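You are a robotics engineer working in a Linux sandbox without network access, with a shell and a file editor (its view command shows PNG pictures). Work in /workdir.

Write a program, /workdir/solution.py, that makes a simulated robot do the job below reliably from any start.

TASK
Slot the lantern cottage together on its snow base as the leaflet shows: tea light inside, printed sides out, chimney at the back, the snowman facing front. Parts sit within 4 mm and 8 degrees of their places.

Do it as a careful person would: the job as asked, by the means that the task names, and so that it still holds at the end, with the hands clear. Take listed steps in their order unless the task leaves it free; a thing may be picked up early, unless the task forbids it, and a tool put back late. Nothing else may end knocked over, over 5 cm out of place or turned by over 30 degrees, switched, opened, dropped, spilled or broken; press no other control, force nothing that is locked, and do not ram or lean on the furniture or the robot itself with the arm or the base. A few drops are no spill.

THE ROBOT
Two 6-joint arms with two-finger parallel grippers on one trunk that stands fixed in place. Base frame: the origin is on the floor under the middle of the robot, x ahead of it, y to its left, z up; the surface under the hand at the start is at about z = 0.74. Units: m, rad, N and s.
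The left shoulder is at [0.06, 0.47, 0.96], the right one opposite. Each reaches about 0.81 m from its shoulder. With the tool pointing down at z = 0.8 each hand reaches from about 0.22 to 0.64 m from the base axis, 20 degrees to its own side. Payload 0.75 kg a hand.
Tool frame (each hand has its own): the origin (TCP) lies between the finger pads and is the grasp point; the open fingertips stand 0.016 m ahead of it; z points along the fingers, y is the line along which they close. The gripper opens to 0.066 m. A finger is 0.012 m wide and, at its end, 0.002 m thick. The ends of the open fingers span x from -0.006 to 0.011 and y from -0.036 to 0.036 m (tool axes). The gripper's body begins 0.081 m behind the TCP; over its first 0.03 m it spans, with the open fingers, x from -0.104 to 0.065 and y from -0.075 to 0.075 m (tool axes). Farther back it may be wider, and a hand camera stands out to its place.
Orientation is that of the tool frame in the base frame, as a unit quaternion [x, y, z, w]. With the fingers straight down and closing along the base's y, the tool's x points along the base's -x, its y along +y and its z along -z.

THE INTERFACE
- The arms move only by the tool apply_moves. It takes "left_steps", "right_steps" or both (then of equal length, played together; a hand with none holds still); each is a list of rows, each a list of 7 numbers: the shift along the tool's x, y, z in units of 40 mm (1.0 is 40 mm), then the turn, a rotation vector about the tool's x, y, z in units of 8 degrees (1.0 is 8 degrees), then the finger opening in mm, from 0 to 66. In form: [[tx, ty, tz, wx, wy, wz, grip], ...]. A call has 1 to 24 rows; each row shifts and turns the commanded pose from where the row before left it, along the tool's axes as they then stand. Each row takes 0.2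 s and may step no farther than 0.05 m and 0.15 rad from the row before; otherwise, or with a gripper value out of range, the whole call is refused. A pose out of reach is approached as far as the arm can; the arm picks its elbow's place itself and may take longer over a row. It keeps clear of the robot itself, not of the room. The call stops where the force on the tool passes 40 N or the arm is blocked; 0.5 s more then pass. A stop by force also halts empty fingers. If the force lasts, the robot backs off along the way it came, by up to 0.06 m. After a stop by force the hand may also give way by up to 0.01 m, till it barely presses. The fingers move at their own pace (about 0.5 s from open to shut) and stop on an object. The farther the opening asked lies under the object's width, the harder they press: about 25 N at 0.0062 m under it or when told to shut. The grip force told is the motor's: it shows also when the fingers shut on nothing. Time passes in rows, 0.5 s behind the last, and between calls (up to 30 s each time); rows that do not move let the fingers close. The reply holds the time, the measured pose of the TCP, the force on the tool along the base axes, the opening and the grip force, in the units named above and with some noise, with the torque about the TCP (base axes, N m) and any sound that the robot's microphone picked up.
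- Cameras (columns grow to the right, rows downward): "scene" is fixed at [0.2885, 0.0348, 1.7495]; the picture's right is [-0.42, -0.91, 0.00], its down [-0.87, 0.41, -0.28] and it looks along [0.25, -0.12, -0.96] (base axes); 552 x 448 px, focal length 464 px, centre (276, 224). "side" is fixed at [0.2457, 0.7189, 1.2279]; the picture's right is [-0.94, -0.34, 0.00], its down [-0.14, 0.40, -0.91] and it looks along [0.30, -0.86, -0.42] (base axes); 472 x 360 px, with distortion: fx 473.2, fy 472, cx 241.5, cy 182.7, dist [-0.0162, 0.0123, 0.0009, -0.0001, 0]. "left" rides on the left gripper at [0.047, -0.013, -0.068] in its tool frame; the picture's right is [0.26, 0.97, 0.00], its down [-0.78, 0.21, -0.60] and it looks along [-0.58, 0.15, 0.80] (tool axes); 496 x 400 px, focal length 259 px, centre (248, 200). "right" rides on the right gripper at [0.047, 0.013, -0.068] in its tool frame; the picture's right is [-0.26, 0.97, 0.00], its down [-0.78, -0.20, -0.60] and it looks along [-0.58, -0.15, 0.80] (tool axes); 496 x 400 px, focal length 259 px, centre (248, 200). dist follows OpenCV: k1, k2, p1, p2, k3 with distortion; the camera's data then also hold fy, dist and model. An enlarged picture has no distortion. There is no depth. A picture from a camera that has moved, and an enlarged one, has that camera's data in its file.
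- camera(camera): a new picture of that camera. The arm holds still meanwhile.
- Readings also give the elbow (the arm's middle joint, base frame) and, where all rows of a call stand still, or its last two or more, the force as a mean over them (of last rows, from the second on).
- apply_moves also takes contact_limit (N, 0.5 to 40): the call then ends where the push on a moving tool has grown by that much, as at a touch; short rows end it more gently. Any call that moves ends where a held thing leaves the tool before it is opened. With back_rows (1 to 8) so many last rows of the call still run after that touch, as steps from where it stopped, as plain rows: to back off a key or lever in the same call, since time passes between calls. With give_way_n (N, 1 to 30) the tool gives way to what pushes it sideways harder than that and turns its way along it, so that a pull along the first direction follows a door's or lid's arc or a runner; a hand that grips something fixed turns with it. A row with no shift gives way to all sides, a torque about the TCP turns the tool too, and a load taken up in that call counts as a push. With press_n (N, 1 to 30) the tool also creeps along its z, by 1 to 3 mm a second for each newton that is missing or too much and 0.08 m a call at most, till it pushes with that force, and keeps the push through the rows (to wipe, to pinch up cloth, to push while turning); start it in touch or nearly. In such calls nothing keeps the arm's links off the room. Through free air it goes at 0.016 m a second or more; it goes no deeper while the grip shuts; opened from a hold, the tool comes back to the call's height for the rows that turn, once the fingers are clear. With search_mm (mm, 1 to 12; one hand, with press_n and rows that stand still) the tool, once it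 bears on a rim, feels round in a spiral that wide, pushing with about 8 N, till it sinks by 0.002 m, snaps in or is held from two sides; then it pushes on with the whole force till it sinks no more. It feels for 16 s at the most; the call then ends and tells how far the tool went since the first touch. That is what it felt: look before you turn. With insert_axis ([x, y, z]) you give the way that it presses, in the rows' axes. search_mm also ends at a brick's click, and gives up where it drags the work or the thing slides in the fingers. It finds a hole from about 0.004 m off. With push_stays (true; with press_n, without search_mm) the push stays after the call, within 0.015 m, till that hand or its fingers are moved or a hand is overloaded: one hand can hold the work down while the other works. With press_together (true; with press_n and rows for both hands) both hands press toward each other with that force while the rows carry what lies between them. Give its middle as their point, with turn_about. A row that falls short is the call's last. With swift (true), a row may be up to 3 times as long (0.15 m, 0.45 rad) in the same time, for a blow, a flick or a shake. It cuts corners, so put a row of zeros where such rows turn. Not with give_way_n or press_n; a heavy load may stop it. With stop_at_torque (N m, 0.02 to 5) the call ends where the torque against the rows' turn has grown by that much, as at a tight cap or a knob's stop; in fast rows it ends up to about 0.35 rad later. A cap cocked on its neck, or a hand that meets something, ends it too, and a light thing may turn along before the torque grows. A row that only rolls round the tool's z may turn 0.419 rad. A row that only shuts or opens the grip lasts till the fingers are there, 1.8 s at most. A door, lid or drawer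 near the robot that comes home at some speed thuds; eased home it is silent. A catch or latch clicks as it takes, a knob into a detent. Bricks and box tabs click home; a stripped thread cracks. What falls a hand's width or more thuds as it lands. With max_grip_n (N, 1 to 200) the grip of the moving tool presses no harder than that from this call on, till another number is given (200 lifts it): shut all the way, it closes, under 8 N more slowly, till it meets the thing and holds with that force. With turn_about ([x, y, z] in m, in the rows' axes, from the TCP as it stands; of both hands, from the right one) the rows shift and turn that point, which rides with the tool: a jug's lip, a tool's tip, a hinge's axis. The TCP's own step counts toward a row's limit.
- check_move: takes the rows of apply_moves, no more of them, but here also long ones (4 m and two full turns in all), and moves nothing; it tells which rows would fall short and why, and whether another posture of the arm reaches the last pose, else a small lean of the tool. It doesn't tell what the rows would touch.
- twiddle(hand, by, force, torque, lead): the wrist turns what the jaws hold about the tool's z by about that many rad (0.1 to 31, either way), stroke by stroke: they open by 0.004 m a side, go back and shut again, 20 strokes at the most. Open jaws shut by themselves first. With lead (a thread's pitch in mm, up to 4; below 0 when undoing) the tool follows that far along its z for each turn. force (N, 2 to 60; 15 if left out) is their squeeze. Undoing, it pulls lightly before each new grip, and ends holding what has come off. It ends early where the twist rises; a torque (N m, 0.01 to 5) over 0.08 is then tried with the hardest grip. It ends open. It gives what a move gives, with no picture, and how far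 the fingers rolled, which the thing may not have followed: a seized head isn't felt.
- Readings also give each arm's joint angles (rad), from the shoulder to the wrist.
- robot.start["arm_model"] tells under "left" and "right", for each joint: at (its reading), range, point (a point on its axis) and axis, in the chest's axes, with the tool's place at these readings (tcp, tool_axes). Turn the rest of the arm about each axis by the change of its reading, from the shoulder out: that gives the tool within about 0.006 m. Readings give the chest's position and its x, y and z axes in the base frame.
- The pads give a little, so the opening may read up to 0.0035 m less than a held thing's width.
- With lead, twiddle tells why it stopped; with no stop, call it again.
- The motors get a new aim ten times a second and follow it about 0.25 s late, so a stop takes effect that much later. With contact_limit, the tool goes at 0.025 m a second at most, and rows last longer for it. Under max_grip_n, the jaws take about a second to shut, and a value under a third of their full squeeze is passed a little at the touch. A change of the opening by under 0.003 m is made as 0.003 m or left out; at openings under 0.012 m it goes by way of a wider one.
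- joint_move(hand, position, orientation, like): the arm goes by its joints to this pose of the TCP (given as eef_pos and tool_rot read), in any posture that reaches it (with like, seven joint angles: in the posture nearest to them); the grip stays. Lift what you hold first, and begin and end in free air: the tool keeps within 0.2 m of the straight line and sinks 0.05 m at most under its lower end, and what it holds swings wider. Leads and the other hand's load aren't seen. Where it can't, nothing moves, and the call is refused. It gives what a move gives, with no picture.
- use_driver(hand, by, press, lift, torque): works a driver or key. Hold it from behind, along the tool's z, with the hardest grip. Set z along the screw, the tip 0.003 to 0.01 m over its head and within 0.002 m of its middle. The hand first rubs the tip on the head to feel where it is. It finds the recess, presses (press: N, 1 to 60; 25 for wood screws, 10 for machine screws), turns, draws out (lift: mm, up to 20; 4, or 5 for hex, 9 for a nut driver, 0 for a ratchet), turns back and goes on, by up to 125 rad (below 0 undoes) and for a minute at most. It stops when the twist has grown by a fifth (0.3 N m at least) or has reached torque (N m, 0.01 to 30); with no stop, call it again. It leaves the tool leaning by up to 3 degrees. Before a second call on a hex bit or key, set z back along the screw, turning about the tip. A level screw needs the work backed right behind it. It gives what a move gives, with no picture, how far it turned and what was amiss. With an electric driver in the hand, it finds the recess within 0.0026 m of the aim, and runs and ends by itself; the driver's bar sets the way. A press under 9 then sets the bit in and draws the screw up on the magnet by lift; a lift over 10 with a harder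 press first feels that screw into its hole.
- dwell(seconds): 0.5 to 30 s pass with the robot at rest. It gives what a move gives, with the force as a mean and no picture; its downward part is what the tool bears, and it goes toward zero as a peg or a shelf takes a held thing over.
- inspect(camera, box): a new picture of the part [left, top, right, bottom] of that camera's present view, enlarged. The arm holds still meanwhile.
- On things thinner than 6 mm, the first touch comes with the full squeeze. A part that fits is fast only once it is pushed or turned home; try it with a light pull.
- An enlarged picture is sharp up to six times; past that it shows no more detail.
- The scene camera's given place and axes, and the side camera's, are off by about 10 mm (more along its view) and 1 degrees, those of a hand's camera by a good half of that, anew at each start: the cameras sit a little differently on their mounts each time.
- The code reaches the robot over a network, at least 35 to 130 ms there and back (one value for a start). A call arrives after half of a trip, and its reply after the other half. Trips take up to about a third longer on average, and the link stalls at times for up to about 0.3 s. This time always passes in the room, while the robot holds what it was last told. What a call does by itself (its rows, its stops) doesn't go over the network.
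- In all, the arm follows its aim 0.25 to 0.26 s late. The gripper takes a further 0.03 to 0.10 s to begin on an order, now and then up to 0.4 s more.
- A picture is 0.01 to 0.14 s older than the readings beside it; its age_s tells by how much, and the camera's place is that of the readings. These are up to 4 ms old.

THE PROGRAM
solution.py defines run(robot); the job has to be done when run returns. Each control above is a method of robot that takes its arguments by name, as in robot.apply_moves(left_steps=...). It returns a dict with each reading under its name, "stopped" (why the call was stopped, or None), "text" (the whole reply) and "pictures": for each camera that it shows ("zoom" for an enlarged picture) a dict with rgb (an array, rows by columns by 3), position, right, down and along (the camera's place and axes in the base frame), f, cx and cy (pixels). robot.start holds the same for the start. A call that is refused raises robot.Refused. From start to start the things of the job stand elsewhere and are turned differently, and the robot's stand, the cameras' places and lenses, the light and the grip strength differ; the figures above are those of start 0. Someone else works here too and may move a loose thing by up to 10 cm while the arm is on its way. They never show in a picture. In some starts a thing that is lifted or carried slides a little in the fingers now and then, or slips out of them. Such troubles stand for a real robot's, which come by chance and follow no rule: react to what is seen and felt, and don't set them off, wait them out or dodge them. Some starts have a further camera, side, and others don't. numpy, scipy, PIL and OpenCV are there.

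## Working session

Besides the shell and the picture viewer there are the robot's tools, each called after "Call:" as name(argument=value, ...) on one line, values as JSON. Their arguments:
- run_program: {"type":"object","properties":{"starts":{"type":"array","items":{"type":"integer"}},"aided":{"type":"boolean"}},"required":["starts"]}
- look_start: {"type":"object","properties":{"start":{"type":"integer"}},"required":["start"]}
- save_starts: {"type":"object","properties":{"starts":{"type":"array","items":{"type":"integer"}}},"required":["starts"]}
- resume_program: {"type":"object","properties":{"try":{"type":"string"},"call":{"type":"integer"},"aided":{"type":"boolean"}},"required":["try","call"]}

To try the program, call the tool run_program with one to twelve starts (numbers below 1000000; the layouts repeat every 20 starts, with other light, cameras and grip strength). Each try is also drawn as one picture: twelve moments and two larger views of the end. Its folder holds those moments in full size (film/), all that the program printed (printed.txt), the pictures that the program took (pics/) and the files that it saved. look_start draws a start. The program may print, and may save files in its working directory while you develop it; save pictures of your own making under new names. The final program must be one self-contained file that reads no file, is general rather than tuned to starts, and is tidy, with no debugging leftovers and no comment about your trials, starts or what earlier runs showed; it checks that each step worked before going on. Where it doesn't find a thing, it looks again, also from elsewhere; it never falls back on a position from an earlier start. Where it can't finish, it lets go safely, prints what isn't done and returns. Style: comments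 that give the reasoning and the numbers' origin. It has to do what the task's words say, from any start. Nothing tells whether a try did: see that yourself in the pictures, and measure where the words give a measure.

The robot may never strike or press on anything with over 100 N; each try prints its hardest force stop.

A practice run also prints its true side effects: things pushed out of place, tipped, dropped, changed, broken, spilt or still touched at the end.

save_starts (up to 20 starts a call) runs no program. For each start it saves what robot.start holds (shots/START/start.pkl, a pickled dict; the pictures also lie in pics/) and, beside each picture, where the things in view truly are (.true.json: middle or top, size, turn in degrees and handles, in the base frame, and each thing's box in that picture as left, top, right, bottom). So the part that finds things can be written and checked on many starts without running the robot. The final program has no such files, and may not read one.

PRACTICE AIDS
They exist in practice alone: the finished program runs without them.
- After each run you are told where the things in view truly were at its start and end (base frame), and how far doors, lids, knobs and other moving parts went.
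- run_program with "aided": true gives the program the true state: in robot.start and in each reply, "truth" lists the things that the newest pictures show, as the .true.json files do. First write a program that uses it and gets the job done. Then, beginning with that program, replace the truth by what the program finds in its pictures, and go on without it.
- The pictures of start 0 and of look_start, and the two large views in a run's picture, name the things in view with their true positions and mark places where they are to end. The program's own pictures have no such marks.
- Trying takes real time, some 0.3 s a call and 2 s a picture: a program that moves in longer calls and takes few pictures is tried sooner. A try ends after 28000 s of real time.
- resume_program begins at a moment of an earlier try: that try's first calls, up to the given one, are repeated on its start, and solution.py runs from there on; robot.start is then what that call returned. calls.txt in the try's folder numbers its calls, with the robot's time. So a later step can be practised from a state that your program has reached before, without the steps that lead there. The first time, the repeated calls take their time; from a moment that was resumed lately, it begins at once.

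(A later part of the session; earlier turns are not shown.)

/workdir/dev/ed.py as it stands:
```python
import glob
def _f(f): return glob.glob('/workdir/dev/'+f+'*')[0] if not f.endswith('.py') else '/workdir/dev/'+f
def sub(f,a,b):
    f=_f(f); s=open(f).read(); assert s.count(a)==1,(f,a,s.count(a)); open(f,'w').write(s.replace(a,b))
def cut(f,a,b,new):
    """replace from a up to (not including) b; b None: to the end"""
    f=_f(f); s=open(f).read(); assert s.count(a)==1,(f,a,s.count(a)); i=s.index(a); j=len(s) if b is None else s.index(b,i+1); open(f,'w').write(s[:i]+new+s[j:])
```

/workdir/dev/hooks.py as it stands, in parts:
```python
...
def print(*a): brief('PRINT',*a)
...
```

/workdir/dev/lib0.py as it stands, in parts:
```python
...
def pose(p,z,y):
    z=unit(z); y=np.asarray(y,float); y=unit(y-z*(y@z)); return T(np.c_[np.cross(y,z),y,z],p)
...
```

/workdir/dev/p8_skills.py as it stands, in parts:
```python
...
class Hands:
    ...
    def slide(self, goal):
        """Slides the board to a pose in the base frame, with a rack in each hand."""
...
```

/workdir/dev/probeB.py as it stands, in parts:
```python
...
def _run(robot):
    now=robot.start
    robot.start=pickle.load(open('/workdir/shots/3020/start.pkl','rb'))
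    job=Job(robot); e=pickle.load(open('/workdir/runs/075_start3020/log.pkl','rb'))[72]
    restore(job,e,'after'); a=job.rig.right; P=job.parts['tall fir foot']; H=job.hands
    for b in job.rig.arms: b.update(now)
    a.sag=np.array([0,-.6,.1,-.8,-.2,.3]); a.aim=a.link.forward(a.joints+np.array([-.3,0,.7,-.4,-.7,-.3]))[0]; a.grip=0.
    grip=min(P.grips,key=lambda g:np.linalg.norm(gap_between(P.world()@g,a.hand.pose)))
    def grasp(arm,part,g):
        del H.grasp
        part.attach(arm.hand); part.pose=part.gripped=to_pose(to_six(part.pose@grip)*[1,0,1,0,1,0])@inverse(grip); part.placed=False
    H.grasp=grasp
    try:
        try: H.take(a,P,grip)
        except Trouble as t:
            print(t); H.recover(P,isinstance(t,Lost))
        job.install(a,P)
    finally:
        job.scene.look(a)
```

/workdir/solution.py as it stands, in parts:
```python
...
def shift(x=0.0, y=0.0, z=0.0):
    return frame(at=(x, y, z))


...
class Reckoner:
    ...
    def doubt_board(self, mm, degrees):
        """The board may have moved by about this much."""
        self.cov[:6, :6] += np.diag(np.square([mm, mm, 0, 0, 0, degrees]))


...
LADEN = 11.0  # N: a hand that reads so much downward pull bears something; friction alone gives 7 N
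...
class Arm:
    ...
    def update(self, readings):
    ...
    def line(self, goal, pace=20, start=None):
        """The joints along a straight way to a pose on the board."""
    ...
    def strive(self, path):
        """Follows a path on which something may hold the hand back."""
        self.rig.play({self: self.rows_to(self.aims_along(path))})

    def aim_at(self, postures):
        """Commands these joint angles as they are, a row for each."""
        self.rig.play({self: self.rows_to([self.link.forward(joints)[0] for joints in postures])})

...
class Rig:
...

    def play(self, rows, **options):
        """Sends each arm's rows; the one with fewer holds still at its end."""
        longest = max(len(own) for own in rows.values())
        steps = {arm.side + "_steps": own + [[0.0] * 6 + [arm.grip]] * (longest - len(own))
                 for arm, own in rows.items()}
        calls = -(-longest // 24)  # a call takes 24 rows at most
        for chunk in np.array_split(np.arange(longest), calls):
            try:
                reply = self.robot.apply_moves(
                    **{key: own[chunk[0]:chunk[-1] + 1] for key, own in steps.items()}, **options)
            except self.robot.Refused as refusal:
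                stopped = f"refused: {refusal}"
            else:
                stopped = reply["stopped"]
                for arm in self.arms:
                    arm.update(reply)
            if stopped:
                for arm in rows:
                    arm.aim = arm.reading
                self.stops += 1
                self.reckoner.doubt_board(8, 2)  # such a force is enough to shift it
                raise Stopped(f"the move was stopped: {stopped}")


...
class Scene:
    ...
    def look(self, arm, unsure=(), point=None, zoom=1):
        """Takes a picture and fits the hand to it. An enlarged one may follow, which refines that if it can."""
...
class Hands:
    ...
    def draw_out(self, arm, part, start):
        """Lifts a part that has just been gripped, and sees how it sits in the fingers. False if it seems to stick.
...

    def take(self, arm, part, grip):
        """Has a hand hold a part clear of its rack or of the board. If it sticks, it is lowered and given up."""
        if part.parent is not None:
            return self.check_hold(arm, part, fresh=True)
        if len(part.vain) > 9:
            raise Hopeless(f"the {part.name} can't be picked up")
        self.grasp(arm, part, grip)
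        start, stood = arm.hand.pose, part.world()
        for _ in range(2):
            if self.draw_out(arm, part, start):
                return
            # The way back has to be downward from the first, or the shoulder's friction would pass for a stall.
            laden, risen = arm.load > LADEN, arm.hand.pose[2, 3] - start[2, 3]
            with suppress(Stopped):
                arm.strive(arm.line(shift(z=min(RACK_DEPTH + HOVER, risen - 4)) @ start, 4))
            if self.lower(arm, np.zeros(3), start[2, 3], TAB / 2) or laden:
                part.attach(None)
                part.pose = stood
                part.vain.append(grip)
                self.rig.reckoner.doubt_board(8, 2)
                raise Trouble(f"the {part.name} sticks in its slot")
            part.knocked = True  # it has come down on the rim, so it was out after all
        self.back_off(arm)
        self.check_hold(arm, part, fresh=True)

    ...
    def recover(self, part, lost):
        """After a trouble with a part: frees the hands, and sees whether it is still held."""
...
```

```bash
cd /workdir; python3 - <<'E'
exec(open('/workdir/dev/ed.py').read())
sub('p6','''    def play(self, rows, **options):
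''','''    def wait(self, seconds):
        reply = self.robot.dwell(seconds=seconds)
        for arm in self.arms:
            arm.update(reply)

    def play(self, rows, **options):
''')
sub('p8','''    def take(self, arm, part, grip):
        """Has a hand hold a part clear of its rack or of the board. If it sticks, it is lowered and given up."""
''','''    def work_loose(self, arm, part, start):
        """Keeps up a gentle pull on a wedged plate, with the board's edge barely raised. True once it is out.

        The board's weight limits the pull to about 13 N, under which the 9 mm tab creeps by 2 mm a minute.
        """
        with suppress(Stopped):
            arm.strive(arm.line(shift(z=20) @ start, 4))  # the soft joints give by 7 mm or more of this
        for _ in range(30):
            self.rig.wait(15)
            if arm.load < LADEN - 3:
                part.knocked = True
                self.rig.reckoner.doubt_board(8, 2)
                return self.draw_out(arm, part, start)
        return False

    def take(self, arm, part, grip):
        """Has a hand hold a part clear of its rack or of the board. If it stays stuck, it is lowered and given up."""
''')
sub('p8','''            # The way back has to be downward from the first, or the shoulder's friction would pass for a stall.
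            laden, risen = arm.load > LADEN, arm.hand.pose[2, 3] - start[2, 3]
''','''            laden = arm.load > LADEN
            if laden and self.work_loose(arm, part, start):
                return
            # The way back has to be downward from the first, or the shoulder's friction would pass for a stall.
            risen = arm.hand.pose[2, 3] - start[2, 3]
''')
s=open('dev/probeB.py').read()
s=s.replace("    H.grasp=grasp\n","""    H.grasp=grasp
    w=job.rig.wait; z0=a.hand.pose[2,3]; seq=[]
    def wait(n): w(n); seq.append('%.0f/%.0f'%(a.hand.pose[2,3]-z0,a.load))
    job.rig.wait=wait
""").replace("        job.scene.look(a)\n","        builtins.print(' '.join(seq)); job.scene.look(a)\n")
s=s.replace("        except Trouble as t:\n            print(t); H.recover(P,isinstance(t,Lost))\n","        except Trouble as t:\n            print(t); H.recover(P,isinstance(t,Lost)); return\n")
open('dev/probeB2.py','w').write(s)
E
cat dev/p[1-9]_*.py dev/hooks.py dev/probeB2.py > solution.py; python3 -c "import solution"; awk 'length>120' dev/p[1-9]*.py
```

```text
(no output)
```

Call:
resume_program(try="075_start3020", call=273, aided=true)

```text
start 3020: the program ran to its end; ended at 724 s after 25 calls; force stops 0; side effects: none; picture: runs/088_start3020/film.png
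truly, at the start (base frame, m): back gable middle [0.65, 0.245, 0.807], turned -90.0 degrees; door gable middle [0.65, 0.14, 0.807], turned -90.0 degrees; side wall middle [0.57, 0.245, 0.788], turned -90.0 degrees; side wall middle [0.57, 0.15, 0.788], turned -90.0 degrees; tall fir foot middle [0.65, -0.225, 0.786], turned -90.0 degrees; tall fir top middle [0.65, -0.32, 0.801], turned -90.0 degrees; short fir foot middle [0.57, -0.225, 0.78], turned -90.0 degrees; short fir top middle [0.57, -0.32, 0.791], turned -90.0 degrees; picket fence middle [0.48, -0.23, 0.774], turned -90.0 degrees; snowman middle [0.48, -0.32, 0.783], turned -90.0 degrees; battery tea light middle [0.45, 0.127, 0.767], turned 114.0 degrees; snowy roof middle [0.441, 0.217, 0.775], turned 172.0 degrees; chimney middle [0.445, -0.11, 0.768], turned -90.0 degrees; folded red t-shirt middle [0.545, 0.656, 0.771], turned -89.0 degrees; blue project board middle [0.55, -0.04, 0.751], turned -90.0 degrees; folded red t-shirt middle [0.555, 0.66, 0.75], turned -91.0 degrees
truly, at the end (base frame, m): back gable middle [0.5, -0.247, 0.809], turned 90.0 degrees; door gable middle [0.433, -0.246, 0.809], turned -90.0 degrees; side wall middle [0.469, -0.206, 0.79], turned 180.0 degrees; tall fir foot middle [0.531, -0.432, 0.791], turned -91.0 degrees; tall fir top middle [0.521, -0.527, 0.801], turned -90.0 degrees; short fir foot middle [0.442, -0.431, 0.78], turned -90.0 degrees; short fir top middle [0.442, -0.526, 0.791], turned -90.0 degrees; picket fence middle [0.355, -0.436, 0.774], turned -90.0 degrees; snowman middle [0.352, -0.526, 0.783], turned -90.0 degrees; snowy roof middle [0.462, -0.247, 0.849], turned -90.0 degrees; chimney middle [0.485, -0.247, 0.885], turned 0.0 degrees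; snow base middle [0.444, -0.247, 0.759], turned -90.0 degrees; blue project board middle [0.425, -0.246, 0.751], turned -90.0 degrees; leaflet middle [0.832, 0.033, 0.873], turned -87.0 degrees
14/12 15/11 16/12 16/10 17/10 17/10 17/12 17/10 18/9 18/9 19/9 19/7
c1 DRAW tall fir foot False; c15 DRAW tall fir foot False; c17 PRINT the tall fir foot sticks in its slot
{'apply_moves': 58, 'dwell': 569, 'camera': 0} placed 7 real 633 cpu 4 sim 724 calls 25 pics 1
```

```bash
cd /workdir; cp bak/l/solution.py solution.py; grep -v "miss c" runs/088_start3020/trace.txt | cut -c1-170 | head -40
```

```text
  draw c1 [-8.3 -1.  12.5 -0.6  2.7 -0.6] [  1.8  -0.6 -17.3] ff 28.9
*** DRAW tall fir foot False
  draw c15 [-4.1 -0.9 21.7 -0.5  1.5 -0.7] [  2.   -0.1 -11.9] ff 28.5
*** DRAW tall fir foot False
  sink c17 9.0 -> [  79.5 -188.7   69.6] F [-5.4 -1.   6.3]
*** PRINT the tall fir foot sticks in its slot
recover c17 t715 tall fir foot lost=False
  set_grip c18 r 16.3 -> 16.5 ff 0.1
  set_grip c19 r 16.3 -> 16.5 ff 0.2
  set_grip c22 l 32.0 -> 31.9 ff 0.1
  #0 c25 r z1.0 ok 0.69/154 dh [-3.6 -8.  -0.7  0.1  0.1 -0.6]
```

```bash
cd /workdir; python3 - <<'E'
import re
p='dev/p8_skills.py'; s=open(p).read()
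a=s.index("    def work_loose("); b=s.index("    def take(")
s=s[:a]+'''    def work_loose(self, arm, part, start):
        """Keeps up a gentle pull on a wedged plate, and tries it each minute. True once it is out.

        The board's edge hangs on it with about 8 N, under which the 9 mm tab creeps out by up to 2 mm a minute.
        The soft joints give by 1 mm a newton, so the edge is raised too little for the house to slide.
        """
        part.knocked = True
        self.rig.reckoner.doubt_board(8, 2)
        for minute in range(8):
            with suppress(Stopped):
                arm.aim_at([arm.line(shift(z=min(15 + 2 * minute, 25)) @ start)[-1] + arm.sag])
            self.rig.wait(30)
            self.rig.wait(30)
            if self.draw_out(arm, part, start):
                return True
        return False

'''+s[b:]
open(p,'w').write(s)
E
cat dev/p[1-9]_*.py dev/hooks.py dev/probeB2.py > solution.py; python3 -c "import solution"; awk 'length>120' dev/p[1-9]*.py
```

```text
(no output)
```

Call:
resume_program(try="075_start3020", call=273, aided=true)

```text
start 3020: the program ran to its end; ended at 952 s after 76 calls; force stops 0; side effects: none; picture: runs/089_start3020/film.png
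truly, at the start (base frame, m): back gable middle [0.65, 0.245, 0.807], turned -90.0 degrees; door gable middle [0.65, 0.14, 0.807], turned -90.0 degrees; side wall middle [0.57, 0.245, 0.788], turned -90.0 degrees; side wall middle [0.57, 0.15, 0.788], turned -90.0 degrees; tall fir foot middle [0.65, -0.225, 0.786], turned -90.0 degrees; tall fir top middle [0.65, -0.32, 0.801], turned -90.0 degrees; short fir foot middle [0.57, -0.225, 0.78], turned -90.0 degrees; short fir top middle [0.57, -0.32, 0.791], turned -90.0 degrees; picket fence middle [0.48, -0.23, 0.774], turned -90.0 degrees; snowman middle [0.48, -0.32, 0.783], turned -90.0 degrees; battery tea light middle [0.45, 0.127, 0.767], turned 114.0 degrees; snowy roof middle [0.441, 0.217, 0.775], turned 172.0 degrees; chimney middle [0.445, -0.11, 0.768], turned -90.0 degrees; folded red t-shirt middle [0.545, 0.656, 0.771], turned -89.0 degrees; blue project board middle [0.55, -0.04, 0.751], turned -90.0 degrees; folded red t-shirt middle [0.555, 0.66, 0.75], turned -91.0 degrees
truly, at the end (base frame, m): back gable middle [0.508, -0.257, 0.809], turned 92.0 degrees; door gable middle [0.43, -0.259, 0.809], turned -88.0 degrees; side wall middle [0.468, -0.219, 0.79], turned -178.0 degrees; side wall middle [0.47, -0.294, 0.791], turned 2.0 degrees; tall fir foot middle [0.498, -0.093, 0.76], turned 111.0 degrees; tall fir top middle [0.532, -0.535, 0.801], turned -88.0 degrees; short fir foot middle [0.45, -0.442, 0.78], turned -88.0 degrees; short fir top middle [0.452, -0.537, 0.791], turned -88.0 degrees; picket fence middle [0.36, -0.45, 0.774], turned -88.0 degrees; snowman middle [0.362, -0.54, 0.783], turned -88.0 degrees; battery tea light middle [0.469, -0.256, 0.781], turned 68.0 degrees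; snowy roof middle [0.468, -0.228, 0.83], turned -88.0 degrees; chimney middle [0.492, -0.211, 0.861], turned 2.0 degrees; snow base middle [0.444, -0.257, 0.759], turned -88.0 degrees; blue project board middle [0.424, -0.257, 0.751], turned -88.0 degrees
11/9 10/10 11/10 12/9 13/8 13/9 16/6 16/5 22/1 24/0
c1 DRAW tall fir foot False; c5 DRAW tall fir foot False; c9 DRAW tall fir foot False; c13 DRAW tall fir foot False; c17 DRAW tall fir foot False; c27 regfail 2; c28 seat TROUBLE the tall fir foot isn't in the hand; c28 PRINT tall fir foot: the tall fir foot isn't in the hand; c36 seat TROUBLE the tall fir foot isn't in the hand; c36 PRINT tall fir foot: the tall fir foot isn't in the hand; c73 EXC Hopeless('the tall fir foot is nowhere to be seen')
{'apply_moves': 180, 'dwell': 648, 'camera': 34} placed 7 real 903 cpu 35 sim 949 calls 73 pics 39
```

```bash
cd /workdir; cp bak/l/solution.py solution.py; grep -v "miss c" runs/089_start3020/trace.txt | cut -c1-170 | head -50
```

```text
  draw c1 [-8.1 -0.8 13.5 -0.5  2.8 -0.7] [  1.3  -0.8 -17. ] ff 28.9
*** DRAW tall fir foot False
  draw c5 [-7.9 -0.7 13.8 -0.8  2.8 -0.7] [  2.8  -1.  -17.5] ff 28.8
*** DRAW tall fir foot False
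  draw c9 [-7.6 -0.6 14.  -0.6  2.5 -0.8] [  2.4   0.2 -15.7] ff 28.8
*** DRAW tall fir foot False
  draw c13 [-6.8 -1.  16.4 -0.6  2.3 -0.9] [  2.8   0.5 -14.3] ff 29.3
*** DRAW tall fir foot False
  draw c17 [-3.9 -6.8 20.4 -0.8  1.7 -0.9] [  7.2  -2.9 -10.8] ff 28.7
*** DRAW tall fir foot False
  draw c21 [-2.1 -0.3 28.2 -0.7  0.9 -0.1] [-0.3  0.3 -5.1] ff 28.9
  #0 c22 r z1.0 ok 0.88/184 dh [-11.6  -3.   -0.5  -0.    0.2   1.1] | tall fir foot 0.62/20 [-0.   1.  -0.6  0.5 -0.  -0.1]
  #1 c23 r z1.0 ok 0.89/180 dh [-0.1 -0.7 -1.   0.   0.1 -0. ] | tall fir foot 0.56/18 [ 0.1  0.1 -0.   0.1 -0.1  0. ]
seat c23 t840 tall fir foot [25.3 88.3 14.5]
  travel c24 l to [-126.5  704.4  229.7] err [ 0.8 -1.1  8.4 -0.5 -2.4 -0. ] t849
  travel c26 r to [25.3 87.5 87.9] err [ 2.6  1.3  3.8  0.1 -0.2 -0. ] t857
  #2 c27 r z1.0 FAIL 0.24/34 dh [0. 0. 0. 0. 0. 0.]
*** regfail 2
  #3 c28 r z1.0 ok 0.50/71 dh [ 0.7  0.7  0.8 -0.2  0.1 -0.1] | tall fir foot 0.19/6 [-0.   0.6 -0.8  0.1  0.  -0. ]
*** seat TROUBLE the tall fir foot isn't in the hand
*** PRINT tall fir foot: the tall fir foot isn't in the hand
recover c28 t857 tall fir foot lost=True
  set_grip c31 l 32.0 -> 31.9 ff 0.1
  #4 c33 r z1.0 ok 0.70/123 dh [ 0.2 -0.5 -0.4 -0.  -0.3 -0. ] | tall fir foot 0.56/19 [ 0.2 -1.6 -0.1 -0.6 -0.1  0.1]
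  #5 c34 r z1.0 ok 0.72/126 dh [ 0.  -0.2 -0.3  0.  -0.1  0. ] | tall fir foot 0.68/23 [ 0.1 -0.9 -0.6 -0.5 -0.1  0.1]
seat c34 t865 tall fir foot [24.9 88.1 14.5]
  travel c35 r to [24.9 88.4 89.5] err [-1.4 11.8  8.7  1.  -1.1  1.4] t870
  #6 c36 r z1.0 ok 0.72/125 dh [ 0.3  0.2  0.5 -0.1  0.1  0.1] | tall fir foot 0.19/7 [ 0.1 -2.8  1.9 -1.3 -0.   0. ]
*** seat TROUBLE the tall fir foot isn't in the hand
*** PRINT tall fir foot: the tall fir foot isn't in the hand
recover c36 t870 tall fir foot lost=True
  set_grip c39 l 32.0 -> 31.9 ff 0.1
  #7 c41 r z1.0 ok 0.86/163 dh [-0.1 -0.  -0.2  0.  -0.1 -0. ] | tall fir foot 0.33/13 [-0.1 -2.4  0.4 -1.   0.1 -0. ]
  set_grip c42 r 66 -> 66.1 ff 0.1
find c42 t878 tall fir foot
  travel c43 r to [-14.8  85.4 285. ] err [ 3.1 -1.1  0.3 -0.4 -0.2 -0.2] t882
  #8 c44 r z1.0 ok 0.80/422 dh [ 0.1 -0.3  0.2  0.2  0.1  0.1]
  #9 c44 search tall fir foot False [ 24.4  85.4 113.9] [0.0, 0.04, 1.0] 0
  travel c45 r to [ 43.  -19.9 216.3] err [-2.  -0.8  2.9 -0.1 -0.8 -1. ] t889
  #10 c46 r z1.0 ok 0.60/159 dh [ 0.2 -1.1 -0.2  0.2 -0.1  0.1]
  #11 c46 search tall fir foot False [ 24.4  85.4 113.9] [0.0, 0.04, 1.0] 0
  travel c47 r to [-82.6  85.4 216.3] err [ 0.2 -0.8  4.8 -0.   0.3  0.4] t896
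  #12 c48 r z1.0 ok 0.74/352 dh [-0.5 -0.   0.1  0.1  0.2 -0.2]
  #13 c48 search tall fir foot False [ 24.4  85.4 113.9] [0.0, 0.04, 1.0] 0
  travel c49 r to [-62.   0. 250.] err [-1.6  0.2 -2.2 -0.5 -0.2 -0.7] t900
  #14 c50 r z1.0 ok 0.76/388 dh [0.2 0.3 0.2 0.1 0.1 0. ]
  #15 c50 search tall fir foot False [ 24.4  85.4 113.9] [0.0, 0.04, 1.0] 0
  travel c51 r to [ 48.   0. 250.] err [ 0.1 -0.9 -3.4 -0.1  0.3  0.1] t903
  #16 c52 r z1.0 ok 0.69/266 dh [-0.3 -0.3 -0.1  0.  -0.1  0.1]
  #17 c52 search tall fir foot False [ 24.4  85.4 113.9] [0.0, 0.04, 1.0] 0
```

```bash
cd /workdir && md5sum solution.py bak/l/solution.py && python3 -m py_compile solution.py && wc -l solution.py && grep -nE "open\(|np\.load|imread|pickle|truth|imwrite|\.save\(" solution.py | head -20
```

```text
be29cfa70513bf7a8db92a148d4046d1  solution.py
be29cfa70513bf7a8db92a148d4046d1  bak/l/solution.py
2282 solution.py
```

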